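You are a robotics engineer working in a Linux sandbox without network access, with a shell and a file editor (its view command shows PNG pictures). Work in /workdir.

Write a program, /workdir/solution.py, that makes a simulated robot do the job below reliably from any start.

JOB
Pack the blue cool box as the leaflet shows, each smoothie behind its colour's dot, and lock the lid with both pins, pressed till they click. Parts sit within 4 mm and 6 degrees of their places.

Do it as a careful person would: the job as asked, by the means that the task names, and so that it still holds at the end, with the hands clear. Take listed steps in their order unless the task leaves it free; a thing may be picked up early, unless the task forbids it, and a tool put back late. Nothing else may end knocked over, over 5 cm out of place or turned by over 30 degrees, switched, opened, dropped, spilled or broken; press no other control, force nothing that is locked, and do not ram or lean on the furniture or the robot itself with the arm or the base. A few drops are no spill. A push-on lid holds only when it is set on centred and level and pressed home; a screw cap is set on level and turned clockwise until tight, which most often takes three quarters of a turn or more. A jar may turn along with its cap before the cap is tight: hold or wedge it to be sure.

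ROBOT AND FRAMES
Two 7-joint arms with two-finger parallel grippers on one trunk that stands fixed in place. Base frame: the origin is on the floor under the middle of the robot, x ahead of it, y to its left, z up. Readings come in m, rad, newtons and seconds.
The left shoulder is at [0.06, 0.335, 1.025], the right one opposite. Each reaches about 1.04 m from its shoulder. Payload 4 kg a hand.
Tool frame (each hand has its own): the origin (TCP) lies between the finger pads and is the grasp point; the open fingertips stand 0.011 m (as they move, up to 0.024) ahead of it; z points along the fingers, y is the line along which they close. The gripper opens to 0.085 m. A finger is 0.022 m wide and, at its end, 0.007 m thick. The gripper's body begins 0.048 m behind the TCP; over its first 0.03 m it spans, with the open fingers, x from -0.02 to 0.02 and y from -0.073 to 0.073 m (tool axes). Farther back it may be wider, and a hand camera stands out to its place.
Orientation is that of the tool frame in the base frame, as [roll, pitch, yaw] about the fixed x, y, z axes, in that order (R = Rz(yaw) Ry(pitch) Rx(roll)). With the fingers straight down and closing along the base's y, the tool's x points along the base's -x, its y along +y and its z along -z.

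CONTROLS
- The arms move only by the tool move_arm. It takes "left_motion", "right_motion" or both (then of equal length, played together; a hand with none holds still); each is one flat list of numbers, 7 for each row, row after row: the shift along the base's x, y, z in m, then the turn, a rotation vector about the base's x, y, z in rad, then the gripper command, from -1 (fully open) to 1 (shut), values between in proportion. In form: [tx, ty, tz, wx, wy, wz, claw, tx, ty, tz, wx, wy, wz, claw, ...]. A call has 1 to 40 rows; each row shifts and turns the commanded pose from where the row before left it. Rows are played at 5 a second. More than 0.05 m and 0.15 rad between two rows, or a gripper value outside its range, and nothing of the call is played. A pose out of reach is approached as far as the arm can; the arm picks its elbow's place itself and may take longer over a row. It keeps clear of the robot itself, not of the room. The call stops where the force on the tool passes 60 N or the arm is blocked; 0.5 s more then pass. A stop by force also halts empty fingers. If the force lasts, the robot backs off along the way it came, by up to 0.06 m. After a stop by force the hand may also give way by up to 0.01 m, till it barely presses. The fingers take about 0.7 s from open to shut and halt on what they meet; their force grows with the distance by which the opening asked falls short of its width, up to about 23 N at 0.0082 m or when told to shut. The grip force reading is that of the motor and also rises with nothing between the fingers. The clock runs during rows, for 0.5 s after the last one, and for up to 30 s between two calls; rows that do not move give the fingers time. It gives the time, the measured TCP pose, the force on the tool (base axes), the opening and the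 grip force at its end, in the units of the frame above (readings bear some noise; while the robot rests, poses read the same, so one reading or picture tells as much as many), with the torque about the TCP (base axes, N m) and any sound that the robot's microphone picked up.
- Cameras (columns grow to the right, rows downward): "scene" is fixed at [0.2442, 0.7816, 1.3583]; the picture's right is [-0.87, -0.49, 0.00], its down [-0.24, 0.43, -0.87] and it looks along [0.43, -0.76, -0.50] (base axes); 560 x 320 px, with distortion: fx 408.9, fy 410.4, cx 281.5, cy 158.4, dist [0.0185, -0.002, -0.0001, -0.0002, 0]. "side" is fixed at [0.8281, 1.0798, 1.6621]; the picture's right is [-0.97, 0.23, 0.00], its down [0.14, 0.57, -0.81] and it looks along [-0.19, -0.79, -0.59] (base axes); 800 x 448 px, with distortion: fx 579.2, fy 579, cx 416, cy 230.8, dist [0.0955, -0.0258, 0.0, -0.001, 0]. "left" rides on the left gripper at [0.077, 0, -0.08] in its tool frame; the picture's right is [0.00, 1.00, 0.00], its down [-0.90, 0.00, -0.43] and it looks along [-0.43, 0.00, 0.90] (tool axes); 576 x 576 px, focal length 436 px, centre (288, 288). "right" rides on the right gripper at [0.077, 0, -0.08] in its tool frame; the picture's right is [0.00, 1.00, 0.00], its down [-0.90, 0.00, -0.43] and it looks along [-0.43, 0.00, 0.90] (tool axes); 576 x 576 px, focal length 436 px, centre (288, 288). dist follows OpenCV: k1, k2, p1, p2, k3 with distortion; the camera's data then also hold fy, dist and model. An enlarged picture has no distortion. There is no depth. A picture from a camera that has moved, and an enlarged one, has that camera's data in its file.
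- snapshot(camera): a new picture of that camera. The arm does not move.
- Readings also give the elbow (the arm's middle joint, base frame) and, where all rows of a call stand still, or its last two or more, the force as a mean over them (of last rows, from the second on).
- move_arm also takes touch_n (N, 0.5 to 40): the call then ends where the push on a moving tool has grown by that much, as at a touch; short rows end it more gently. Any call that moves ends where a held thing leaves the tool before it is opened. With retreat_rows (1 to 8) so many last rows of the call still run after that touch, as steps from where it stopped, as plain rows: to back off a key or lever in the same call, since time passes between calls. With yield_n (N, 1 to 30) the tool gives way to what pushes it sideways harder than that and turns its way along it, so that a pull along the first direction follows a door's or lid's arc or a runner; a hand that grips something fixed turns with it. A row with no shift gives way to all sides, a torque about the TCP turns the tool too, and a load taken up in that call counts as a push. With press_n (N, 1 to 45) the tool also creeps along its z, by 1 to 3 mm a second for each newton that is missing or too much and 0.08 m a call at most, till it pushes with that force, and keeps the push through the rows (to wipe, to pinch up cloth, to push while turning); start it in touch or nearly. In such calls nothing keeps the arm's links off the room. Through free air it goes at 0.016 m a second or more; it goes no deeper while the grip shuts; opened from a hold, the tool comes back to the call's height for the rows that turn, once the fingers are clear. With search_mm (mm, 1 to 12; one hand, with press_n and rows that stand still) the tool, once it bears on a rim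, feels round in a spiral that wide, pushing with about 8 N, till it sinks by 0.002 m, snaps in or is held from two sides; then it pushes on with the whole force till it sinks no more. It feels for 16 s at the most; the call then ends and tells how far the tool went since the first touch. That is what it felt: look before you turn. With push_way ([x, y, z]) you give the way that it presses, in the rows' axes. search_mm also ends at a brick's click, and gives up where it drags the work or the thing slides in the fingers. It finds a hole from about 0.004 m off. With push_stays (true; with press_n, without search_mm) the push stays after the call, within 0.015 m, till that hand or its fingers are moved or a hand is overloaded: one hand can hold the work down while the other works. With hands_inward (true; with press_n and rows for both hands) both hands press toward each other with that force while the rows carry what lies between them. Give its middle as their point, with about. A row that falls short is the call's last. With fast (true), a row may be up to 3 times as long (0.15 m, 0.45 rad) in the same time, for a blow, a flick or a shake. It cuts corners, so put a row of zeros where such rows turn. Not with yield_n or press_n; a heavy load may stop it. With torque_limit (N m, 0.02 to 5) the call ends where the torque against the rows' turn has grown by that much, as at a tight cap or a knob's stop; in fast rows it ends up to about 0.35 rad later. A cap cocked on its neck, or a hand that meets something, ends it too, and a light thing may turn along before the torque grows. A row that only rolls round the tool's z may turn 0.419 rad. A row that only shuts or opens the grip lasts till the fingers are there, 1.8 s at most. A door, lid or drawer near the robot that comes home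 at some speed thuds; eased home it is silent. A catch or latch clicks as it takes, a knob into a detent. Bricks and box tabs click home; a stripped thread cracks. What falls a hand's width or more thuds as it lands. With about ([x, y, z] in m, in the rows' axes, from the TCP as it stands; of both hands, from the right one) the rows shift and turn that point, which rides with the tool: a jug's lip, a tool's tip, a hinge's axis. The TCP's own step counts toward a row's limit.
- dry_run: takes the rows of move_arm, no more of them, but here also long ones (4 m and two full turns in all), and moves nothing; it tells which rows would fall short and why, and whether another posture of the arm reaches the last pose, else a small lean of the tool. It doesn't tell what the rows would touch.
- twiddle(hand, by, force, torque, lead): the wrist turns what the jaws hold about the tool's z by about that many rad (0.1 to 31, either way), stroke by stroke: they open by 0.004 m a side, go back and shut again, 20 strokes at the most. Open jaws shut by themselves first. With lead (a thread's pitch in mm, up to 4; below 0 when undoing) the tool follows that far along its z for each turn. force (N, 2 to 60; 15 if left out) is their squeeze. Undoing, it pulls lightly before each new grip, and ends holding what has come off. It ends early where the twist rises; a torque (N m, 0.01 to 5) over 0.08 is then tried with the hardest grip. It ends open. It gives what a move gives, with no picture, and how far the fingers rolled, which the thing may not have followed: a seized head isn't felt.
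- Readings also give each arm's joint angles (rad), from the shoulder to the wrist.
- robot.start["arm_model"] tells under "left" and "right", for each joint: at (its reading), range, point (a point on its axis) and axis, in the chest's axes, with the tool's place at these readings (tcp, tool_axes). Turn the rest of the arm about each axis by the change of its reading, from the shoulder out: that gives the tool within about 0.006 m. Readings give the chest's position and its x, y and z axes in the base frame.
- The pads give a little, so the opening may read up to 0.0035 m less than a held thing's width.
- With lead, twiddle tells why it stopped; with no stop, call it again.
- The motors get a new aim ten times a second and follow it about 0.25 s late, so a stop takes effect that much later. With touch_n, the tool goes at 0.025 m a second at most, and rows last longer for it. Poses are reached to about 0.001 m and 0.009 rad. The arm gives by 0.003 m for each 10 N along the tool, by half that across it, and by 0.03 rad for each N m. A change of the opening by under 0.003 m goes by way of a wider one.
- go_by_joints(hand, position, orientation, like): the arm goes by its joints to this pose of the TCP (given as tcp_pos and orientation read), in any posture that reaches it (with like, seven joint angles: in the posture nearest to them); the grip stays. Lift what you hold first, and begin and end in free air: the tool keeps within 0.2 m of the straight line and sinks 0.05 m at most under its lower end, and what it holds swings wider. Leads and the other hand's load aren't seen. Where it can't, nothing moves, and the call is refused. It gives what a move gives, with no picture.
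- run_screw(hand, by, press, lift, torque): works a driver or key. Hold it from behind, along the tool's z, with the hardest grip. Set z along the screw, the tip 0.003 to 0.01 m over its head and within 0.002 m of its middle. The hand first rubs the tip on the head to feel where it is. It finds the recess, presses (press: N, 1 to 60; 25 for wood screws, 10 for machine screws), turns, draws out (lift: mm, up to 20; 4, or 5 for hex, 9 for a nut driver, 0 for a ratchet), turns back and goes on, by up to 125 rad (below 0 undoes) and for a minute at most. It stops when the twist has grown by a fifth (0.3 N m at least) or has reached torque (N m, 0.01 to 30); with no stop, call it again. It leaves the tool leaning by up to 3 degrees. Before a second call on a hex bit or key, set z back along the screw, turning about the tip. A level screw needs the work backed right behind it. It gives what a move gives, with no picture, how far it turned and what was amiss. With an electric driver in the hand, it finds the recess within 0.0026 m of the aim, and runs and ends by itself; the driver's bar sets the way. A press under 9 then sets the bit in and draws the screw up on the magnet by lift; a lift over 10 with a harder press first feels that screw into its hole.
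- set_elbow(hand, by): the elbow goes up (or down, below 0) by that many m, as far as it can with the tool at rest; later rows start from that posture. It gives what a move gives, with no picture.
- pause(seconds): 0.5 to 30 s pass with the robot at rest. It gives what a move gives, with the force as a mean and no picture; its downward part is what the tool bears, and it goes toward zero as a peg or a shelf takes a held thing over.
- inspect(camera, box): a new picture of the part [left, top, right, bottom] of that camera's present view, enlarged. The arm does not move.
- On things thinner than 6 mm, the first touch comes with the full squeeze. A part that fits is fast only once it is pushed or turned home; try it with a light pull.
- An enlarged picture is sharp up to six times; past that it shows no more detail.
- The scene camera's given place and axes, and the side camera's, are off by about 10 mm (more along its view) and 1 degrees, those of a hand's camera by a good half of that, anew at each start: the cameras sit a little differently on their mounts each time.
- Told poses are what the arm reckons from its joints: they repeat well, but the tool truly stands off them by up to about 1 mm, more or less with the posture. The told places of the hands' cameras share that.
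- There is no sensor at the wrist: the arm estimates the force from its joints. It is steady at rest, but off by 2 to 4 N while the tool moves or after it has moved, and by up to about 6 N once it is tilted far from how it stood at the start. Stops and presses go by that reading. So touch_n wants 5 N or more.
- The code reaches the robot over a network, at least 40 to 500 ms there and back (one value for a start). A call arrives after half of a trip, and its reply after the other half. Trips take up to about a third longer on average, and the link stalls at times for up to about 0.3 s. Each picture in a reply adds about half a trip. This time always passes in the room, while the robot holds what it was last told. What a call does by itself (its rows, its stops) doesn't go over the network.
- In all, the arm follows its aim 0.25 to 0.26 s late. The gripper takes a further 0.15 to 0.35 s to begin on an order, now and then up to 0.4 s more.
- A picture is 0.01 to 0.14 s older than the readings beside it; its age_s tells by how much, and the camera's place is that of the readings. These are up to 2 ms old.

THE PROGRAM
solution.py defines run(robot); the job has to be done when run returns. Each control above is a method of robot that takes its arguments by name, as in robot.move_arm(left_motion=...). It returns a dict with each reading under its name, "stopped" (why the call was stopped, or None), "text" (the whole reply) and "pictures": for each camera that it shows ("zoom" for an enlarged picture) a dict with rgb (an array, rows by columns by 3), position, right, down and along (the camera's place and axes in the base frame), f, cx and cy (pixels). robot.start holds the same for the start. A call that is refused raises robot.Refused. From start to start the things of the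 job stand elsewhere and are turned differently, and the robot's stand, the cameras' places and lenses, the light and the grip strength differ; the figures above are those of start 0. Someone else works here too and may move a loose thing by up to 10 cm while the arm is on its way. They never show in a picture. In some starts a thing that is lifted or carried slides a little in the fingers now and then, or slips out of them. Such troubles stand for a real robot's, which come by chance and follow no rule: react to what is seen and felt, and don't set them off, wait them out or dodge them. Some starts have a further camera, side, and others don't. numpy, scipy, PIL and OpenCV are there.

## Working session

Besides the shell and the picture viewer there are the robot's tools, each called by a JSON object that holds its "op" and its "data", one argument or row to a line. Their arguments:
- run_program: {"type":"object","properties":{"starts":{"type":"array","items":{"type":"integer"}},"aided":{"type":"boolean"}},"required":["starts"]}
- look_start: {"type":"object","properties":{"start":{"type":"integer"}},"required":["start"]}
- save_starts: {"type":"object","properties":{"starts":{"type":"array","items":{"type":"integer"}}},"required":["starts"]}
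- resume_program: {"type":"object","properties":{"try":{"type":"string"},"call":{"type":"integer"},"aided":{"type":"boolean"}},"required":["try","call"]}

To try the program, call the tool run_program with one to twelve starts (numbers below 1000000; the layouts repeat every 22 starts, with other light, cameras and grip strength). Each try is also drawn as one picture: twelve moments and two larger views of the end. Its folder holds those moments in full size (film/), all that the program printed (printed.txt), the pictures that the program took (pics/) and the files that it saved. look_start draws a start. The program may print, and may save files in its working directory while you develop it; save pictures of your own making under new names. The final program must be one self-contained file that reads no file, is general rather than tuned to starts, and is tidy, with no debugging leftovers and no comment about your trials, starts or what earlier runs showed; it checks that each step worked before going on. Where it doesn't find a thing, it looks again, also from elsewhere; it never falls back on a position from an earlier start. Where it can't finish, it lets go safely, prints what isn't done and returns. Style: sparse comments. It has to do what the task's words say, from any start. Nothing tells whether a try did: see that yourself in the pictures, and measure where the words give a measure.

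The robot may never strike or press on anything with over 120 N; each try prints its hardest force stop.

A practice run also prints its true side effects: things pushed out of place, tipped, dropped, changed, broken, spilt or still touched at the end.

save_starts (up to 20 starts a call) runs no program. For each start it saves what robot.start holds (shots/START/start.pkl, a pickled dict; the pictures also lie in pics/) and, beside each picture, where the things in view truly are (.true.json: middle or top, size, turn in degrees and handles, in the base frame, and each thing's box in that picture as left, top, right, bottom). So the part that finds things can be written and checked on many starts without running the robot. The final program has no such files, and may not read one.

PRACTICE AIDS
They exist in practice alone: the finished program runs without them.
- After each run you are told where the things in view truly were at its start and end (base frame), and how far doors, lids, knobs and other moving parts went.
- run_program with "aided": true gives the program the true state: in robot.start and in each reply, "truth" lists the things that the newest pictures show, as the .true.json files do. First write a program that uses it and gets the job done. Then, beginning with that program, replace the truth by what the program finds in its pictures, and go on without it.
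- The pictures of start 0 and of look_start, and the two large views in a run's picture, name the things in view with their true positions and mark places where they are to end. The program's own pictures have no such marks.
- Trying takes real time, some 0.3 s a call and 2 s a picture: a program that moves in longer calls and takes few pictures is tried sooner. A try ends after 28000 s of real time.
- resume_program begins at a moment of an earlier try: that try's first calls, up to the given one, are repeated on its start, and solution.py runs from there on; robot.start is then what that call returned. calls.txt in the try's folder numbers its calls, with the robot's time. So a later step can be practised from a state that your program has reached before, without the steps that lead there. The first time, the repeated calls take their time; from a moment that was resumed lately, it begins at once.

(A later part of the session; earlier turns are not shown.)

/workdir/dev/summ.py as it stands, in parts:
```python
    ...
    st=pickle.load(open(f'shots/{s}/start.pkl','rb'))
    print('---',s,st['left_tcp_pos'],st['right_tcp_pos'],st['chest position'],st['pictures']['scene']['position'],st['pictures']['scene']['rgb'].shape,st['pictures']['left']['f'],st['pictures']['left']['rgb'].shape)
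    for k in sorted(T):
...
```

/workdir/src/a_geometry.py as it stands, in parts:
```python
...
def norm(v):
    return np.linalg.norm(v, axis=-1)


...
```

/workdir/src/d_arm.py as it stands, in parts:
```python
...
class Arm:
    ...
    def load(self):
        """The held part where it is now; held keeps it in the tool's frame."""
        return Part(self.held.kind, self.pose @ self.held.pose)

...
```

```bash
cd /workdir && cat > dev/ev.sh <<'E'
#!/bin/bash
for d in "$@"; do echo "## $d"; grep -v -e '^ TRACK' -e '^ FOUND' -e 'SEATED.*True' -e '^ RELEASE' -e '^CAL' -e '^=====' -e '^   #.* pic' -e '^  *end' -e 'FIND.*upright' /workdir/runs/$d/printed.txt | grep -v -E '^   #.* gap [0-9.-]+ (\{[^}]*\})? *$' | grep -v -E "(insert|press) t.*touch_n': (6|18)\}" | sed -E -e 's/\[-?[0-9.]+, -?[0-9.]+, -?[0-9.]+\] F/F/' -e 's/  */ /g' | cut -c1-230; done
E
chmod +x dev/ev.sh; dev/ev.sh 010_start2 010_start15
```

```text
## 010_start2
 #29 DRY set_up/study_box left hand would fall short: row 21, 22, 23, 24 (row 21: joint 6, 7 at its end (1 is at the shoulder); short by 0.001 m and 0.122 rad; another posture of the arm reaches the last pose)
 #42 DRY set_up/study_box right hand would fall short: row 21, 22, 23, 24 (row 21: joint 6, 7 at its end (1 is at the shoulder); short by 0.002 m and 0.122 rad; another posture of the arm reaches the last pose)
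 #298 r take/reach_for t 397.8 [0.5967, -0.4199, 0.8559] F [-1.5, 0.3, -0.2] gap 0.0451 {'touch_n': 8} ['the right upper arm leant on something, up to 19 N']
 #299 r take t 399.1 [0.5966, -0.42, 0.8552] F [-1.4, 0.4, -0.1] gap 0.0297 ['the right upper arm leant on something, up to 20 N']
 #301 r insert/carry t 403.4 [0.5596, -0.0735, 0.9808] F [-1.0, 0.1, -1.6] gap 0.0297 ['the right upper arm leant on something, up to 14 N']
The cool box is packed and both pins have clicked.
CPU 23.590118237
## 010_start15
 #29 DRY set_up/study_box left hand would fall short: row 21, 22, 23, 24 (row 21: joint 6, 7 at its end (1 is at the shoulder); short by 0.002 m and 0.122 rad; another posture of the arm reaches the last pose)
 #42 DRY set_up/study_box right hand would fall short: row 21, 22, 23, 24 (row 21: joint 6, 7 at its end (1 is at the shoulder); short by 0.002 m and 0.122 rad; another posture of the arm reaches the last pose)
 #157 l insert t 209.9 [0.5845, -0.1146, 0.8854] F [-0.7, -1.4, 1.1] gap 0.0159 {'touch_n': 7} ["stopped in row 22 (left hand): the force on the tool changed by as much as was asked; the commanded pose now lies on the row's line, 
 #158 l insert t 227.1 [0.5855, -0.1139, 0.8853] F [-6.4, 0.5, 8.3] gap 0.0159 {'press_n': 9, 'search_mm': 3, 'push_way': [0, 0, -1]} ['the left tool went since the first touch: [0.0009, 0.0004, -0.0002]']
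 #159 l insert t 228.2 [0.5851, -0.1137, 0.8852] F [-0.9, -0.3, -0.3] gap 0.0159 {'touch_n': 9} ["stopped in row 3 (left hand): the force on the tool changed by as much as was asked; the commanded pose now lies on the row's line, 
 #165 l insert t 237.3 [0.5844, -0.1171, 0.8856] F [-1.1, -1.9, -0.7] gap 0.0159 {'touch_n': 8} ["stopped in row 23 (left hand): the force on the tool changed by as much as was asked; the commanded pose now lies on the row's line,
 #166 l insert t 255.3 [0.5799, -0.1148, 0.8777] F [-0.1, -1.6, 0.2] gap 0.0159 {'press_n': 9, 'search_mm': 3, 'push_way': [0, 0, -1]} ['the left tool went since the first touch: [-0.0046, 0.002, -0.0079]', 'stopped in row 3 (left
 #167 l insert t 256.5 [0.5799, -0.1148, 0.8772] F [0.1, -1.5, -0.9] gap 0.0159 {'touch_n': 9} ["stopped in row 3 (left hand): the force on the tool changed by as much as was asked; the commanded pose now lies on the row's line, a
 #173 l insert t 265.4 [0.5812, -0.1188, 0.8858] F [-0.6, -0.4, -0.1] gap 0.0159 {'touch_n': 9} ["stopped in row 22 (left hand): the force on the tool changed by as much as was asked; the commanded pose now lies on the row's line,
 #174 l insert t 275.8 [0.575, -0.1169, 0.8763] F [-0.2, -0.1, 0.7] gap 0.0159 {'press_n': 9, 'search_mm': 3, 'push_way': [0, 0, -1]} ['the left tool went since the first touch: [-0.0062, 0.0017, -0.0094]', 'stopped in row 3 (left
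 #175 l insert t 277.1 [0.575, -0.1169, 0.876] F [0.2, -0.5, 0.2] gap 0.0159 {'touch_n': 9} ["stopped in row 3 (left hand): the force on the tool changed by as much as was asked; the commanded pose now lies on the row's line, as f
the ice pack does not go in; looking again.
 #180 l clear_hands/set_down t 286.2 [0.6287, 0.1782, 0.8669] F [-0.6, -0.9, 0.8] gap 0.0159 {'touch_n': 6} ["stopped in row 7 (left hand): the force on the tool changed by as much as was asked; the commanded pose now lies on the 
SEATED ice pack False
FIND [51, 52, 53] fallen 6.1s
 #231 l insert t 354.5 [0.5823, -0.115, 0.8853] F [-0.8, -1.1, 0.1] gap 0.0159 {'touch_n': 7} ["stopped in row 22 (left hand): the force on the tool changed by as much as was asked; the commanded pose now lies on the row's line, a
 #232 l insert t 371.6 [0.5768, -0.114, 0.8852] F [5.7, -1.5, 5.0] gap 0.0159 {'press_n': 9, 'search_mm': 3, 'push_way': [0, 0, -1]} ['the left tool went since the first touch: [-0.0058, 0.001, -0.0004]']
 #233 l insert t 372.8 [0.5768, -0.1139, 0.8852] F [0.9, 0.0, 0.5] gap 0.0159 {'touch_n': 9} ["stopped in row 3 (left hand): the force on the tool changed by as much as was asked; the commanded pose now lies on the row's line, as 
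 #239 l insert t 381.6 [0.5795, -0.1174, 0.8852] F [-0.6, -0.9, -0.1] gap 0.0159 {'touch_n': 8} ["stopped in row 23 (left hand): the force on the tool changed by as much as was asked; the commanded pose now lies on the row's line,
 #240 l insert t 398.8 [0.5797, -0.1159, 0.8854] F [-6.6, 1.3, 8.7] gap 0.0159 {'press_n': 9, 'search_mm': 3, 'push_way': [0, 0, -1]} ['the left tool went since the first touch: [-0.0001, 0.0017, -0.0004]']
 #241 l insert t 399.9 [0.5797, -0.1159, 0.8854] F [-1.1, 0.1, -0.6] gap 0.0159 {'touch_n': 9} ["stopped in row 3 (left hand): the force on the tool changed by as much as was asked; the commanded pose now lies on the row's line, a
 #247 l insert t 408.9 [0.5787, -0.1197, 0.8856] F [-1.0, -0.3, 0.7] gap 0.0159 {'touch_n': 9} ["stopped in row 23 (left hand): the force on the tool changed by as much as was asked; the commanded pose now lies on the row's line, 
 #248 l insert t 426.1 [0.5784, -0.1193, 0.8855] F [-1.1, 1.7, 6.5] gap 0.0159 {'press_n': 9, 'search_mm': 3, 'push_way': [0, 0, -1]} ['the left tool went since the first touch: [-0.0002, 0.0004, -0.0001]']
 #249 l insert t 427.2 [0.5785, -0.119, 0.8859] F [-2.5, 0.3, 0.7] gap 0.0159 {'touch_n': 9} ["stopped in row 3 (left hand): the force on the tool changed by as much as was asked; the commanded pose now lies on the row's line, as 
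the ice pack does not go in; looking again.
 #254 l clear_hands/set_down t 436.4 [0.6346, 0.1795, 0.8644] F [0.4, 0.8, -0.2] gap 0.0159 {'touch_n': 6} ["stopped in row 7 (left hand): the force on the tool changed by as much as was asked; the commanded pose now lies on the r
SEATED ice pack False
FIND [68, 69, 70] fallen 5.9s
 #305 l insert t 502.8 [0.5836, -0.1131, 0.8854] F [-2.4, -0.9, 0.4] gap 0.0159 {'touch_n': 7} ["stopped in row 23 (left hand): the force on the tool changed by as much as was asked; the commanded pose now lies on the row's line, 
 #306 l insert t 516.1 [0.5783, -0.111, 0.8797] F [-1.0, -0.8, -0.4] gap 0.0159 {'press_n': 9, 'search_mm': 3, 'push_way': [0, 0, -1]} ['the left tool went since the first touch: [-0.0055, 0.0022, -0.0057]', 'stopped in row 3 (lef
 #307 l insert t 517.2 [0.5785, -0.1108, 0.8789] F [0.0, -1.1, -1.2] gap 0.0159 {'touch_n': 9} ["stopped in row 3 (left hand): the force on the tool changed by as much as was asked; the commanded pose now lies on the row's line, a
 #313 l insert t 526.3 [0.5786, -0.1142, 0.8857] F [-1.0, -1.6, 0.1] gap 0.0159 {'touch_n': 8} ["stopped in row 23 (left hand): the force on the tool changed by as much as was asked; the commanded pose now lies on the row's line, 
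 #314 l insert t 536.7 [0.5751, -0.1104, 0.8755] F [-0.9, -2.2, -0.4] gap 0.0159 {'press_n': 9, 'search_mm': 3, 'push_way': [0, 0, -1]} ['the left tool went since the first touch: [-0.0035, 0.0038, -0.0102]', 'stopped in row 3 (le
 #315 l insert t 537.9 [0.5752, -0.1103, 0.8747] F [-0.5, 0.0, -0.7] gap 0.0159 {'touch_n': 9} ["stopped in row 2 (left hand): the force on the tool changed by as much as was asked; the commanded pose now lies on the row's line, a
 #321 l insert t 547.2 [0.5758, -0.1138, 0.8857] F [-1.1, -0.2, 0.5] gap 0.0159 {'touch_n': 9} ["stopped in row 23 (left hand): the force on the tool changed by as much as was asked; the commanded pose now lies on the row's line, 
 #322 l insert t 558.1 [0.5718, -0.1114, 0.8696] F [-0.9, -0.9, 0.6] gap 0.0159 {'press_n': 9, 'search_mm': 3, 'push_way': [0, 0, -1]} ['the left tool went since the first touch: [-0.0038, 0.0024, -0.016]', 'stopped in row 3 (left
FIND [89, 90, 91] fallen 0.0s
 #466 r take/reach_for t 740.4 [0.5603, -0.4028, 0.915] F [0.1, 0.5, 1.2] gap 0.0853 ['the right upper arm leant on something, up to 20 N']
 #468 r take/reach_for t 742.5 [0.5605, -0.4028, 0.915] F [0.2, 0.5, 0.7] gap 0.0452 ['the right upper arm leant on something, up to 24 N']
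 #469 r take/reach_for t 743.6 [0.5681, -0.4029, 0.8842] F [0.2, -1.2, 0.5] gap 0.0452 ['the right upper arm leant on something, up to 32 N', 'hardest press of base, trunk or arm so far: 31 N']
 #470 r take/reach_for t 746.2 [0.573, -0.4034, 0.8665] F [-0.3, -0.3, 0.7] gap 0.0452 {'touch_n': 8} ['the right upper arm leant on something, up to 67 N', 'hardest press of base, trunk or arm so far: 64 N', 'stops so far: 1', 's
 #471 r take/reach_for t 747.1 [0.5641, -0.4031, 0.9056] F [-0.7, 0.3, 1.9] gap 0.0452 ['hardest press of base, trunk or arm so far: 64 N', 'stops so far: 1']
the fingers met something at the purple smoothie; looking again.
 #472 l clear_hands t 748.1 [0.4173, 0.2177, 1.1224] F [0.7, -0.4, -0.9] gap 0.0853 ['hardest press of base, trunk or arm so far: 64 N', 'stops so far: 1']
 #473 r clear_hands t 749.0 [0.5643, -0.4024, 0.9614] F [-1.0, 0.6, 0.0] gap 0.0452 ['hardest press of base, trunk or arm so far: 64 N', 'stops so far: 1']
 #474 r clear_hands t 750.6 [0.5644, -0.4022, 0.9613] F [-1.0, 0.3, 0.2] gap 0.0853 ['hardest press of base, trunk or arm so far: 64 N', 'stops so far: 1']
 #477 r fetch_box t 753.8 [0.4851, -0.0223, 0.9239] F [-1.1, 0.9, 0.1] gap 0.0853 ['hardest press of base, trunk or arm so far: 64 N', 'stops so far: 1']
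 #479 r fetch_box t 755.9 [0.4852, -0.0225, 0.9231] F [-1.2, 1.0, 0.7] gap 0.0604 ['hardest press of base, trunk or arm so far: 64 N', 'stops so far: 1']
 #480 r fetch_box t 756.7 [0.4846, -0.0234, 0.8996] F [-1.9, 0.7, 0.9] gap 0.0604 ['hardest press of base, trunk or arm so far: 64 N', 'stops so far: 1']
 #481 r fetch_box t 758.6 [0.4846, -0.0231, 0.8653] F [-0.9, 0.3, 1.3] gap 0.0604 {'touch_n': 10} ['hardest press of base, trunk or arm so far: 64 N', 'stops so far: 1']
 #482 r fetch_box t 760.2 [0.4843, -0.0233, 0.865] F [-1.6, -1.6, 1.8] gap 0.032 ['hardest press of base, trunk or arm so far: 64 N', 'stops so far: 1']
 #483 r fetch_box t 761.1 [0.4956, -0.0185, 0.8653] F [-14.6, -2.7, 4.5] gap 0.032 ['hardest press of base, trunk or arm so far: 64 N', 'stops so far: 1']
 #484 r fetch_box t 763.1 [0.4956, -0.0185, 0.8653] F [-1.7, -0.3, 0.1] gap 0.0596 ['hardest press of base, trunk or arm so far: 64 N', 'stops so far: 1']
 #485 r fetch_box t 764.2 [0.5024, -0.0201, 0.9449] F [-2.1, -0.7, -0.1] gap 0.0596 ['hardest press of base, trunk or arm so far: 64 N', 'stops so far: 1']
 #486 r fetch_box t 765.6 [0.5024, -0.02, 0.9448] F [-2.3, -0.6, 0.1] gap 0.0853 ['hardest press of base, trunk or arm so far: 64 N', 'stops so far: 1']
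 #488 r is_seated t 767.0 [0.5427, -0.0395, 0.9868] F [-0.4, -1.0, 0.1] gap 0.0853 ['hardest press of base, trunk or arm so far: 64 N', 'stops so far: 1']
 #491 r is_seated t 768.9 [0.5091, -0.1032, 0.9803] F [-1.8, 1.1, -1.1] gap 0.0853 ['hardest press of base, trunk or arm so far: 64 N', 'stops so far: 1']
SEATED purple smoothie False
 #495 r choose/find/survey t 771.6 [0.6299, -0.3198, 1.0523] F [-0.6, 1.1, -0.2] gap 0.0853 ['hardest press of base, trunk or arm so far: 64 N', 'stops so far: 1']
 #498 r choose/find/survey t 773.3 [0.5972, -0.2281, 1.0308] F [0.3, 0.4, 2.4] gap 0.0853 ['hardest press of base, trunk or arm so far: 64 N', 'stops so far: 1']
 #501 r choose/find/survey t 776.0 [0.5988, -0.3464, 1.0331] F [-0.8, 0.1, 0.7] gap 0.0853 ['the right upper arm leant on something, up to 59 N', 'hardest press of base, trunk or arm so far: 64 N', 'stops so far: 2', 'stopped in r
FIND [122, 123] fallen 1.5s
 #503 r take/reach_for t 781.2 [0.5747, -0.4036, 0.913] F [-1.3, -0.3, -1.2] gap 0.0853 ['hardest press of base, trunk or arm so far: 64 N', 'stops so far: 2']
 #505 r take/reach_for t 782.9 [0.5748, -0.4033, 0.914] F [-1.4, 0.3, -1.7] gap 0.0452 ['hardest press of base, trunk or arm so far: 64 N', 'stops so far: 2']
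 #506 r take/reach_for t 784.0 [0.5746, -0.4031, 0.8811] F [-0.7, -1.3, 0.3] gap 0.0452 ['hardest press of base, trunk or arm so far: 64 N', 'stops so far: 2']
 #507 r take/reach_for t 785.8 [0.5744, -0.403, 0.853] F [-1.0, -1.4, 1.3] gap 0.0452 {'touch_n': 8} ['hardest press of base, trunk or arm so far: 64 N', 'stops so far: 2']
 #508 r take t 787.1 [0.5744, -0.403, 0.8533] F [-1.0, -1.4, 1.7] gap 0.03 ['hardest press of base, trunk or arm so far: 64 N', 'stops so far: 2']
 #510 r insert/carry t 791.3 [0.5586, -0.0735, 0.9823] F [-0.4, -1.5, -1.7] gap 0.03 ['hardest press of base, trunk or arm so far: 64 N', 'stops so far: 2']
 #513 r insert t 792.4 [0.5517, -0.0708, 0.9739] F [-1.3, -0.2, -1.7] gap 0.03 ['hardest press of base, trunk or arm so far: 64 N', 'stops so far: 2']
 #514 r insert t 793.1 [0.5518, -0.0702, 0.9692] F [-1.4, 0.1, -0.9] gap 0.03 ['hardest press of base, trunk or arm so far: 64 N', 'stops so far: 2']
 #516 r insert t 800.1 [0.5517, -0.0697, 0.8583] F [-0.6, -1.7, 0.0] gap 0.0376 ['hardest press of base, trunk or arm so far: 64 N', 'stops so far: 2']
 #517 r insert t 801.9 [0.5518, -0.0698, 0.9615] F [1.3, -0.8, -0.3] gap 0.038 ['hardest press of base, trunk or arm so far: 64 N', 'stops so far: 2']
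 #518 r insert t 803.6 [0.5519, -0.0699, 0.9611] F [1.2, -0.9, -0.1] gap 0.0853 ['hardest press of base, trunk or arm so far: 64 N', 'stops so far: 2']
 #520 r is_seated t 805.2 [0.5358, -0.0369, 0.9876] F [0.3, -0.4, 1.7] gap 0.0853 ['hardest press of base, trunk or arm so far: 64 N', 'stops so far: 2']
 #523 r is_seated t 807.1 [0.5037, -0.1011, 0.9801] F [-1.2, 0.9, 0.4] gap 0.0853 ['hardest press of base, trunk or arm so far: 64 N', 'stops so far: 2']
 #527 r take/reach_for t 810.9 [0.6467, -0.4083, 0.9118] F [-0.3, 0.0, 0.5] gap 0.0853 ['hardest press of base, trunk or arm so far: 64 N', 'stops so far: 2']
 #529 r take/reach_for t 812.5 [0.6462, -0.4078, 0.9116] F [-0.2, 0.0, -0.5] gap 0.0452 ['hardest press of base, trunk or arm so far: 64 N', 'stops so far: 2']
 #530 r take/reach_for t 813.7 [0.6515, -0.4068, 0.8804] F [0.0, 0.3, 0.3] gap 0.0452 ['hardest press of base, trunk or arm so far: 64 N', 'stops so far: 2']
 #531 r take/reach_for t 815.4 [0.658, -0.407, 0.8529] F [-1.6, -0.4, 0.2] gap 0.0452 {'touch_n': 8} ['hardest press of base, trunk or arm so far: 64 N', 'stops so far: 2']
 #532 r take t 816.8 [0.6577, -0.4071, 0.8534] F [-1.1, 0.0, -0.2] gap 0.03 ['hardest press of base, trunk or arm so far: 64 N', 'stops so far: 2']
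 #534 r insert/carry t 818.9 [0.6569, -0.3937, 0.9841] F [-0.1, 1.1, 1.4] gap 0.0 ['hardest press of base, trunk or arm so far: 64 N', 'stops so far: 2', 'stopped in row 7 (right hand): the held thing left the tool; the commanded 
the purple smoothie slipped out of the right hand; looking again.
 #535 l clear_hands t 819.8 [0.4169, 0.2154, 1.1232] F [-0.6, -1.9, 0.4] gap 0.0853 ['hardest press of base, trunk or arm so far: 64 N', 'stops so far: 2']
 #536 r clear_hands t 821.8 [0.6567, -0.3978, 0.9831] F [-0.2, -0.7, 0.1] gap 0.0848 ['hardest press of base, trunk or arm so far: 64 N', 'stops so far: 2']
 #539 r is_seated t 825.1 [0.5893, -0.035, 0.9869] F [-0.1, -0.1, 0.1] gap 0.0848 ['hardest press of base, trunk or arm so far: 64 N', 'stops so far: 2']
 #542 r is_seated t 827.0 [0.5577, -0.0995, 0.9797] F [-1.3, 0.6, 0.7] gap 0.0848 ['hardest press of base, trunk or arm so far: 64 N', 'stops so far: 2']
SEATED purple smoothie False
 #546 r choose/find/survey t 829.6 [0.6293, -0.3196, 1.0534] F [-2.3, 0.7, -0.3] gap 0.0848 ['hardest press of base, trunk or arm so far: 64 N', 'stops so far: 2']
 #549 r choose/find/survey t 831.3 [0.5978, -0.2278, 1.0304] F [1.1, 0.7, 2.3] gap 0.0848 ['hardest press of base, trunk or arm so far: 64 N', 'stops so far: 2']
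 #552 r choose/find/survey t 834.1 [0.5979, -0.3417, 1.0309] F [-0.7, 0.9, 1.1] gap 0.0848 ['the right upper arm leant on something, up to 81 N', 'hardest press of base, trunk or arm so far: 64 N', 'stops so far: 3', 'stopped in r
FIND [135, 136] fallen 2.3s
 #554 r take/reach_for t 839.0 [0.647, -0.404, 0.9117] F [-0.4, -0.5, 0.4] gap 0.0848 ['hardest press of base, trunk or arm so far: 64 N', 'stops so far: 3']
 #556 r take/reach_for t 840.6 [0.6469, -0.4041, 0.912] F [-0.4, -0.5, 0.3] gap 0.0448 ['hardest press of base, trunk or arm so far: 64 N', 'stops so far: 3']
 #557 r take/reach_for t 841.8 [0.653, -0.4034, 0.8811] F [-0.8, -0.7, 0.9] gap 0.0448 ['hardest press of base, trunk or arm so far: 64 N', 'stops so far: 3']
 #558 r take/reach_for t 843.6 [0.6588, -0.4035, 0.8537] F [-1.0, -0.3, 0.9] gap 0.0448 {'touch_n': 8} ['hardest press of base, trunk or arm so far: 64 N', 'stops so far: 3']
 #559 r take t 845.4 [0.6587, -0.4036, 0.8534] F [-0.9, -0.3, 1.1] gap 0.0291 ['hardest press of base, trunk or arm so far: 64 N', 'stops so far: 3']
 #561 r insert/carry t 849.6 [0.6035, -0.0686, 0.9819] F [0.3, -0.4, -2.1] gap 0.0291 ['hardest press of base, trunk or arm so far: 64 N', 'stops so far: 3']
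 #564 r insert t 850.7 [0.602, -0.0699, 0.9728] F [0.3, 0.0, -1.1] gap 0.0291 ['hardest press of base, trunk or arm so far: 64 N', 'stops so far: 3']
 #565 r insert t 851.4 [0.602, -0.0693, 0.9694] F [0.0, -0.7, -1.2] gap 0.0291 ['hardest press of base, trunk or arm so far: 64 N', 'stops so far: 3']
 #567 r insert t 858.5 [0.6028, -0.0696, 0.8586] F [0.6, -2.3, 0.3] gap 0.0376 ['hardest press of base, trunk or arm so far: 64 N', 'stops so far: 3']
 #568 r insert t 860.2 [0.6023, -0.0698, 0.961] F [-1.4, -1.1, -0.4] gap 0.0376 ['hardest press of base, trunk or arm so far: 64 N', 'stops so far: 3']
 #569 r insert t 862.0 [0.6023, -0.0692, 0.9604] F [-1.2, -1.2, -0.1] gap 0.0848 ['hardest press of base, trunk or arm so far: 64 N', 'stops so far: 3']
 #571 r is_seated t 863.4 [0.5894, -0.0358, 0.988] F [1.2, 0.1, -0.4] gap 0.0848 ['hardest press of base, trunk or arm so far: 64 N', 'stops so far: 3']
 #574 r is_seated t 865.3 [0.556, -0.1013, 0.98] F [-1.5, 0.9, 1.5] gap 0.0848 ['hardest press of base, trunk or arm so far: 64 N', 'stops so far: 3']
 #578 r choose/find/survey/post t 869.8 [0.4203, -0.2582, 1.1206] F [-0.9, 0.7, -0.6] gap 0.0848 ['hardest press of base, trunk or arm so far: 64 N', 'stops so far: 3']
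 #580 l choose/find/survey t 874.2 [0.627, 0.2685, 1.0552] F [-2.1, -1.4, -1.2] gap 0.0853 ['hardest press of base, trunk or arm so far: 64 N', 'stops so far: 3']
 #583 l choose/find/survey t 876.2 [0.5972, 0.3625, 1.0315] F [-0.2, -1.2, 0.1] gap 0.0853 ['hardest press of base, trunk or arm so far: 64 N', 'stops so far: 3']
 #586 l choose/find/survey t 878.9 [0.5967, 0.1788, 1.0329] F [-1.2, -0.2, -0.8] gap 0.0853 ['hardest press of base, trunk or arm so far: 64 N', 'stops so far: 3']
FIND [143, 144, 145] fallen 0.0s
 #589 l take/reach_for t 883.8 [0.7609, 0.2474, 0.8619] F [-1.0, -1.6, 0.2] gap 0.0853 ['hardest press of base, trunk or arm so far: 64 N', 'stops so far: 3']
 #591 l take/reach_for t 886.0 [0.7609, 0.2476, 0.8623] F [-0.6, -1.9, 0.8] gap 0.0352 ['hardest press of base, trunk or arm so far: 64 N', 'stops so far: 3']
 #592 l take/reach_for t 887.2 [0.7605, 0.2497, 0.83] F [-0.1, -1.3, 0.8] gap 0.0352 ['hardest press of base, trunk or arm so far: 64 N', 'stops so far: 3']
 #593 l take/reach_for t 888.9 [0.7594, 0.2491, 0.8013] F [-0.9, -0.4, 0.1] gap 0.0352 {'touch_n': 8} ['hardest press of base, trunk or arm so far: 64 N', 'stops so far: 3']
 #594 l take t 890.3 [0.7594, 0.2485, 0.8017] F [-1.3, -0.3, 0.8] gap 0.014 ['hardest press of base, trunk or arm so far: 64 N', 'stops so far: 3']
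 #596 l insert/carry t 894.3 [0.5781, -0.017, 0.9299] F [-0.2, -1.5, -1.5] gap 0.014 ['hardest press of base, trunk or arm so far: 64 N', 'stops so far: 3']
 #599 l insert t 895.4 [0.5783, -0.0161, 0.9238] F [-1.2, -1.4, -2.3] gap 0.014 ['hardest press of base, trunk or arm so far: 64 N', 'stops so far: 3']
 #600 l insert t 896.1 [0.5772, -0.018, 0.9176] F [-1.1, -0.7, -1.1] gap 0.014 ['hardest press of base, trunk or arm so far: 64 N', 'stops so far: 3']
 #602 l insert t 898.9 [0.5775, -0.016, 0.9106] F [-0.1, -0.4, -0.6] gap 0.0224 ['hardest press of base, trunk or arm so far: 64 N', 'stops so far: 3']
 #603 l insert t 900.1 [0.5773, -0.0169, 0.9604] F [-0.1, -0.2, -0.2] gap 0.0224 ['hardest press of base, trunk or arm so far: 64 N', 'stops so far: 3']
 #604 l insert t 902.0 [0.5774, -0.0168, 0.9602] F [-0.7, -0.7, -0.3] gap 0.0853 ['hardest press of base, trunk or arm so far: 64 N', 'stops so far: 3']
 #606 l is_seated t 905.4 [0.5612, 0.017, 1.0397] F [-0.1, -0.7, -0.2] gap 0.0853 ['hardest press of base, trunk or arm so far: 64 N', 'stops so far: 3']
 #609 l is_seated t 907.3 [0.5289, -0.0488, 1.0312] F [-1.6, 0.3, -0.7] gap 0.0853 ['hardest press of base, trunk or arm so far: 64 N', 'stops so far: 3']
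 #613 l post t 913.0 [0.4175, 0.2179, 1.1233] F [-1.2, -0.8, 0.1] gap 0.0853 ['hardest press of base, trunk or arm so far: 64 N', 'stops so far: 3']
 #615 r take/reach_for t 917.9 [0.7517, -0.2699, 0.8559] F [-0.5, 0.5, -0.3] gap 0.0848 ['hardest press of base, trunk or arm so far: 64 N', 'stops so far: 3']
 #617 r take/reach_for t 919.7 [0.7516, -0.2698, 0.8557] F [-0.5, 0.8, 0.1] gap 0.0344 ['hardest press of base, trunk or arm so far: 64 N', 'stops so far: 3']
 #618 r take/reach_for t 920.9 [0.7575, -0.2705, 0.8245] F [-0.4, 1.2, -0.9] gap 0.0344 ['hardest press of base, trunk or arm so far: 64 N', 'stops so far: 3']
 #619 r take/reach_for t 922.6 [0.7634, -0.2704, 0.7969] F [-0.9, 1.0, 0.0] gap 0.0344 {'touch_n': 8} ['hardest press of base, trunk or arm so far: 64 N', 'stops so far: 3']
 #620 r take t 924.0 [0.7627, -0.2705, 0.7964] F [0.0, 0.1, -0.2] gap 0.018 ['hardest press of base, trunk or arm so far: 64 N', 'stops so far: 3']
 #622 r insert/carry t 928.8 [0.5007, -0.0179, 0.9327] F [0.1, -0.8, 1.6] gap 0.018 ['hardest press of base, trunk or arm so far: 64 N', 'stops so far: 3']
 #625 r insert t 929.9 [0.5005, -0.0175, 0.9271] F [0.5, -1.2, 1.4] gap 0.018 ['hardest press of base, trunk or arm so far: 64 N', 'stops so far: 3']
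 #626 r insert t 930.6 [0.5, -0.0183, 0.9233] F [0.1, -0.2, 0.6] gap 0.018 ['hardest press of base, trunk or arm so far: 64 N', 'stops so far: 3']
 #628 r insert t 934.0 [0.5011, -0.0178, 0.9027] F [0.0, 0.2, -0.9] gap 0.0256 ['hardest press of base, trunk or arm so far: 64 N', 'stops so far: 3']
 #629 r insert t 935.1 [0.5003, -0.0173, 0.9612] F [-0.3, -0.9, 0.5] gap 0.0256 ['hardest press of base, trunk or arm so far: 64 N', 'stops so far: 3']
 #630 r insert t 936.7 [0.5005, -0.0174, 0.9611] F [-0.6, -0.8, 0.0] gap 0.0853 ['hardest press of base, trunk or arm so far: 64 N', 'stops so far: 3']
 #632 r is_seated t 938.1 [0.4883, 0.016, 1.0182] F [0.1, -0.7, 0.8] gap 0.0853 ['hardest press of base, trunk or arm so far: 64 N', 'stops so far: 3']
 #635 r is_seated t 940.0 [0.4548, -0.0476, 1.0118] F [-0.1, 0.2, 0.4] gap 0.0853 ['hardest press of base, trunk or arm so far: 64 N', 'stops so far: 3']
 #638 r press t 942.2 [0.4549, -0.0479, 1.0121] F [-0.1, 0.4, 0.2] gap 0.0 ['hardest press of base, trunk or arm so far: 64 N', 'stops so far: 3']
 #640 r press t 944.3 [0.5029, -0.0177, 0.9315] F [0.0, -1.1, -1.3] gap 0.0 ['hardest press of base, trunk or arm so far: 64 N', 'stops so far: 3']
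 #642 r press t 949.2 [0.5027, -0.0178, 0.9224] F [-1.1, 0.5, -0.6] gap 0.0 ['hardest press of base, trunk or arm so far: 64 N', 'stops so far: 3']
 #643 r press t 950.2 [0.5026, -0.0174, 0.9814] F [-0.5, -0.1, 0.5] gap 0.0 ['hardest press of base, trunk or arm so far: 64 N', 'stops so far: 3']
 #644 r press t 952.1 [0.5025, -0.017, 0.9815] F [-1.1, 0.1, -0.1] gap 0.0853 ['hardest press of base, trunk or arm so far: 64 N', 'stops so far: 3']
 #646 r take/reach_for t 956.2 [0.7649, -0.341, 0.8571] F [2.0, -1.1, -0.3] gap 0.0853 ['hardest press of base, trunk or arm so far: 64 N', 'stops so far: 3']
 #648 r take/reach_for t 958.2 [0.7647, -0.341, 0.8561] F [1.3, -1.2, -0.1] gap 0.034 ['hardest press of base, trunk or arm so far: 64 N', 'stops so far: 3']
 #649 r take/reach_for t 959.4 [0.7625, -0.3411, 0.8242] F [-0.3, -0.8, -0.3] gap 0.034 ['hardest press of base, trunk or arm so far: 64 N', 'stops so far: 3']
 #650 r take/reach_for t 961.1 [0.7635, -0.3406, 0.7968] F [-0.8, 0.4, -0.2] gap 0.034 {'touch_n': 8} ['hardest press of base, trunk or arm so far: 64 N', 'stops so far: 3']
 #651 r take t 962.5 [0.7635, -0.3406, 0.7968] F [-0.8, 0.7, -0.4] gap 0.018 ['hardest press of base, trunk or arm so far: 64 N', 'stops so far: 3']
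 #653 r insert/carry t 967.3 [0.6514, -0.0149, 0.9347] F [0.7, -1.2, 0.3] gap 0.018 ['hardest press of base, trunk or arm so far: 64 N', 'stops so far: 3']
 #656 r insert t 968.4 [0.6511, -0.0165, 0.929] F [1.5, -0.9, 0.6] gap 0.018 ['hardest press of base, trunk or arm so far: 64 N', 'stops so far: 3']
 #657 r insert t 969.2 [0.6497, -0.0163, 0.923] F [0.1, -0.1, 0.7] gap 0.018 ['hardest press of base, trunk or arm so far: 64 N', 'stops so far: 3']
 #659 r insert t 972.5 [0.6508, -0.0159, 0.9036] F [-0.4, 0.2, -0.4] gap 0.0256 ['hardest press of base, trunk or arm so far: 64 N', 'stops so far: 3']
 #660 r insert t 973.6 [0.65, -0.0158, 0.9607] F [0.2, -1.1, -0.4] gap 0.0256 ['hardest press of base, trunk or arm so far: 64 N', 'stops so far: 3']
 #661 r insert t 975.6 [0.65, -0.0155, 0.9611] F [-0.3, -0.9, -0.5] gap 0.0848 ['hardest press of base, trunk or arm so far: 64 N', 'stops so far: 3']
 #663 r is_seated t 977.2 [0.6342, 0.0173, 1.0194] F [0.4, 0.4, 0.2] gap 0.0848 ['hardest press of base, trunk or arm so far: 64 N', 'stops so far: 3']
 #666 r is_seated t 979.2 [0.6003, -0.0473, 1.0121] F [-0.5, 1.8, -0.7] gap 0.0848 ['hardest press of base, trunk or arm so far: 64 N', 'stops so far: 3']
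 #669 r press t 981.4 [0.6001, -0.0472, 1.0121] F [-0.4, 1.6, -0.9] gap 0.0 ['hardest press of base, trunk or arm so far: 64 N', 'stops so far: 3']
 #671 r press t 983.5 [0.65, -0.0166, 0.9318] F [-0.3, 0.3, 0.8] gap 0.0 ['hardest press of base, trunk or arm so far: 64 N', 'stops so far: 3']
 #673 r press t 988.4 [0.6472, -0.0166, 0.9106] F [-0.8, 0.0, 0.2] gap 0.0 ['hardest press of base, trunk or arm so far: 64 N', 'stops so far: 3']
 #674 r press t 989.6 [0.6488, -0.016, 0.9816] F [-0.9, -1.3, -0.4] gap 0.0 ['hardest press of base, trunk or arm so far: 64 N', 'stops so far: 3']
 #675 r press t 991.3 [0.649, -0.0162, 0.9824] F [-1.2, -1.4, 0.1] gap 0.0848 ['hardest press of base, trunk or arm so far: 64 N', 'stops so far: 3']
 #677 r post t 995.8 [0.4198, -0.2574, 1.1216] F [-2.8, 0.2, -0.5] gap 0.0848 ['hardest press of base, trunk or arm so far: 64 N', 'stops so far: 3']
The cool box is packed and both pins have clicked.
CPU 45.169648359
```

```bash
cd /workdir/dev && python3 - <<'E'
from env import *
for s in (15,):
  log,notes=load(f'010_start{s}')
  last=None
  for i,l in enumerate(log):
    e=l['read']['right_elbow']
    if l['cam']=='right' and (last is None or norm(np.subtract(e,last))>.03): print(i,l['tag'][-14:],np.round(e,2),np.round(l['read']['right_tcp_pos'],2),np.round(l['read']['right_joint angles'],1)); last=e
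  E=np.array([l['read']['left_elbow'] for l in log]); print(E.min(0),E.max(0))
E
grep -n -e '=====.*ice' -e 'measure.*ice' ../runs/010_start15/printed.txt | sed -e 's/  */ /g' | cut -c1-210 | head -8
```

```text
8 t_up/study_box [ 0.09 -0.19  1.42] [ 0.51 -0.03  0.98] [ 1.4  0.3  0.7  2.1  1.   0.2 -1.5]
9 t_up/study_box [ 0.36 -0.29  1.32] [ 0.59 -0.01  1.01] [ 0.2  0.8 -0.7  1.   0.4  1.4  0.8]
10 t_up/study_box [ 0.31 -0.2   1.34] [ 0.59 -0.05  1.01] [ 0.5  0.7  0.   0.9 -0.   1.5 -2.1]
11 tudy_box/watch [ 0.02 -0.34  1.44] [ 0.42 -0.26  1.12] [ 0.  -0.1  0.2  1.8 -0.5  1.2 -1.9]
89 se/find/survey [ 0.19 -0.33  1.42] [ 0.63 -0.32  1.05] [ 0.1  0.3  0.1  1.6 -0.   0.8 -0. ]
90 se/find/survey [ 0.17 -0.24  1.42] [ 0.6  -0.23  1.03] [ 0.8  0.3  0.4  1.8  0.6  0.7 -0.7]
91 se/find/survey [ 0.16 -0.43  1.42] [ 0.6  -0.41  1.03] [-0.8  0.3 -0.4  1.8 -0.6  0.7  0.7]
92 take/reach_for [ 0.26 -0.31  1.4 ] [ 0.57 -0.23  0.91] [ 0.1  0.5 -0.1  1.7  0.2  0.8 -0.3]
93 insert [ 0.26 -0.19  1.37] [0.54 0.03 0.98] [ 0.6  0.6 -0.1  1.2  0.2  1.2 -0.8]
95 is_seated [ 0.24 -0.11  1.33] [0.52 0.07 0.99] [ 0.9  0.8 -0.   1.   0.4  1.4 -0.9]
96 is_seated [ 0.17 -0.26  1.42] [0.49 0.   0.98] [ 0.6  0.3 -0.2  1.9  0.7  0.5 -1.5]
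98 take/reach_for [ 0.33 -0.36  1.35] [ 0.65 -0.24  0.91] [-0.1  0.7 -0.5  1.4  0.4  0.9 -0.5]
99 insert [ 0.34 -0.24  1.33] [0.59 0.03 0.98] [ 0.3  0.8 -0.6  1.1  0.5  1.2 -0.3]
101 is_seated [ 0.31 -0.12  1.29] [0.58 0.07 0.99] [ 0.7  0.9 -0.3  0.8  0.6  1.5 -0.9]
102 is_seated [ 0.23 -0.28  1.41] [0.54 0.   0.98] [ 0.3  0.4 -0.5  1.8  0.9  0.6 -1.5]
104 take/reach_for [ 0.26 -0.44  1.38] [ 0.56 -0.32  0.91] [-0.5  0.6 -0.7  1.7  0.6  0.8 -0.5]
105 insert [ 0.3  -0.28  1.36] [ 0.54 -0.02  0.98] [ 0.2  0.6 -0.7  1.3  0.6  1.2 -1. ]
107 is_seated [ 0.3  -0.19  1.34] [0.53 0.01 0.99] [ 0.5  0.7 -0.6  1.2  0.8  1.4 -1.1]
108 is_seated [ 0.21 -0.34  1.42] [ 0.49 -0.05  0.98] [-0.   0.4 -0.9  2.   1.1  0.6 -1.7]
110 take/reach_for [ 0.33 -0.49  1.3 ] [ 0.65 -0.32  0.91] [-0.5  0.9 -1.   1.4  0.9  1.1 -0.6]
111 insert [ 0.36 -0.29  1.31] [ 0.59 -0.02  0.98] [ 0.2  0.8 -1.   1.1  0.8  1.4 -1. ]
113 is_seated [ 0.35 -0.2   1.3 ] [0.58 0.01 0.99] [ 0.5  0.9 -0.8  1.   1.   1.5 -1.1]
114 is_seated [ 0.29 -0.38  1.37] [ 0.55 -0.05  0.98] [-0.2  0.6 -1.2  1.9  1.3  0.8 -1.7]
116 take/reach_for [ 0.25 -0.59  1.3 ] [ 0.56 -0.4   0.92] [-0.9  0.9 -1.3  1.7  1.   1.1 -0.7]
118 fetch_box [ 0.32 -0.3   1.36] [ 0.49 -0.02  0.92] [ 0.1  0.7 -1.   1.8  1.2  1.  -1.6]
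119 is_seated [ 0.34 -0.26  1.33] [ 0.54 -0.04  0.99] [ 0.3  0.8 -1.   1.3  1.   1.5 -1.2]
120 is_seated [ 0.27 -0.43  1.38] [ 0.51 -0.1   0.98] [-0.4  0.6 -1.4  2.   1.3  0.8 -1.7]
122 se/find/survey [ 0.26 -0.54  1.33] [ 0.63 -0.32  1.05] [-0.8  0.8 -1.5  1.5  1.1  1.2 -0.8]
123 se/find/survey [ 0.29 -0.41  1.37] [ 0.6  -0.23  1.03] [-0.3  0.6 -1.2  1.7  1.3  1.3 -1.2]
124 take/reach_for [ 0.31 -0.57  1.26] [ 0.57 -0.4   0.91] [-0.7  1.  -1.3  1.4  1.   1.4 -0.6]
125 insert [ 0.39 -0.34  1.28] [ 0.56 -0.07  0.98] [-0.   0.9 -1.2  1.1  0.8  1.6 -1. ]
127 is_seated [ 0.35 -0.26  1.32] [ 0.54 -0.04  0.99] [ 0.3  0.8 -1.1  1.3  1.1  1.6 -1.3]
128 is_seated [ 0.28 -0.44  1.37] [ 0.5  -0.1   0.98] [-0.4  0.6 -1.4  2.   1.4  0.9 -1.8]
130 take/reach_for [ 0.32 -0.58  1.24] [ 0.65 -0.41  0.91] [-0.7  1.1 -1.4  1.4  1.1  1.3 -0.6]
132 is_seated [ 0.39 -0.26  1.28] [ 0.59 -0.04  0.99] [ 0.2  0.9 -1.1  1.1  1.2  1.6 -1.2]
133 is_seated [ 0.31 -0.45  1.34] [ 0.56 -0.1   0.98] [-0.4  0.7 -1.4  1.9  1.4  0.9 -1.7]
135 se/find/survey [ 0.27 -0.54  1.32] [ 0.63 -0.32  1.05] [-0.8  0.8 -1.6  1.5  1.1  1.2 -0.8]
136 se/find/survey [ 0.3  -0.41  1.36] [ 0.6  -0.23  1.03] [-0.3  0.7 -1.3  1.7  1.4  1.4 -1.2]
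137 take/reach_for [ 0.32 -0.58  1.25] [ 0.65 -0.4   0.91] [-0.7  1.  -1.3  1.4  1.1  1.3 -0.6]
138 insert [ 0.39 -0.35  1.29] [ 0.6  -0.07  0.98] [-0.   0.9 -1.2  1.2  1.   1.5 -1.1]
140 is_seated [ 0.38 -0.26  1.29] [ 0.59 -0.04  0.99] [ 0.3  0.9 -1.1  1.1  1.1  1.6 -1.1]
141 is_seated [ 0.3  -0.44  1.35] [ 0.56 -0.1   0.98] [-0.4  0.7 -1.4  1.9  1.3  0.9 -1.6]
148 insert/watch [ 0.06 -0.55  1.39] [ 0.42 -0.26  1.12] [-1.5  0.6 -2.   1.8  0.3  1.1 -2.7]
152 take/reach_for [ 0.44 -0.46  1.16] [ 0.75 -0.27  0.86] [-0.3  1.2 -1.3  1.   1.3  1.4 -0.6]
153 insert [ 0.4  -0.33  1.27] [ 0.5  -0.02  0.93] [ 0.   1.  -1.4  1.5  1.1  1.4 -1.4]
155 is_seated [ 0.36 -0.23  1.3 ] [0.49 0.02 1.02] [ 0.4  0.9 -1.2  1.2  1.1  1.8 -1.4]
156 is_seated [ 0.29 -0.41  1.37] [ 0.45 -0.05  1.01] [-0.3  0.6 -1.6  2.   1.3  1.1 -1.9]
158 take/reach_for [ 0.46 -0.41  1.13] [ 0.76 -0.34  0.86] [-0.2  1.3 -1.3  0.4  1.2  1.7 -0.2]
159 insert [ 0.44 -0.24  1.19] [ 0.65 -0.01  0.93] [ 0.3  1.2 -1.2  0.6  1.1  1.7 -0.8]
161 is_seated [ 0.39 -0.18  1.24] [0.63 0.02 1.02] [ 0.5  1.  -1.1  0.6  1.3  1.8 -0.9]
162 is_seated [ 0.35 -0.41  1.32] [ 0.6  -0.05  1.01] [-0.2  0.8 -1.4  1.7  1.4  1.1 -1.5]
[0.017 0.019 1.172] [0.4539 0.58   1.4431]
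145:===== left ice pack [0.629 0.179 0.798] tilt 0.0 yaw 0.2 | err [ 0.8 -0.3 -1.1] true tilt 0 yaw 0.0 grip [ -1. 0. 117.] [ 0.1 -0. -0.99] (0.016, 0.03, 0.12) False
156: TRACK insert/measure [38, 39] share 0.91 moved [-1.1 -0.9 -0.7] [ 0.4 0.1 -0.1] ice pack [ 0.586 -0.112 0.926] tilt 0.4 yaw -90.2 | err [ 1.2 0.6 -1.3] true tilt 0 yaw -90.0
164: TRACK insert/measure [40, 41] share 0.92 moved [-0.3 0.1 0.9] [-0.1 0. 0. ] ice pack [ 0.586 -0.114 0.923] tilt 0.4 yaw -90.2 | err [ 0.6 0.1 -0.8] true tilt 0 yaw -90.0
174: TRACK insert/measure [42, 43] share 0.91 moved [-0.7 0.6 -0.7] [-0. 1.3 -0.8] ice pack [ 0.585 -0.114 0.921] tilt 1.8 yaw -87.7 | err [ 0.3 0.8 -0.8] true tilt 2 yaw -87.0
184: TRACK insert/measure [44, 45] share 0.92 moved [ 1. -0.2 0.1] [-0.2 1.3 0.3] ice pack [ 0.581 -0.115 0.921] tilt 1.9 yaw -86.4 | err [ 1. 0.6 -1.1] true tilt 2 yaw -86.0
231:===== left ice pack [0.634 0.179 0.798] tilt 0.0 yaw 5.3 | err [ 1. 0.2 -1. ] true tilt 0 yaw 6.0 grip [ -1. 0. 117.] [ 0.1 -0. -0.99] (0.016, 0.03, 0.12) False
242: TRACK insert/measure [55, 56] share 0.91 moved [-1.3 -0.8 -0.7] [ 0. 0.4 -0.1] ice pack [ 0.586 -0.114 0.927] tilt 0.8 yaw -89.6 | err [ 0.6 0. -0.4] true tilt 1 yaw -90.0
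250: TRACK insert/measure [57, 58] share 0.90 moved [ 0.1 -0.3 -0.2] [-0.1 0. 0. ] ice pack [ 0.583 -0.114 0.922] tilt 0.2 yaw -90.0 | err [ 1. 0.4 -0.5] true tilt 0 yaw -90.0
```

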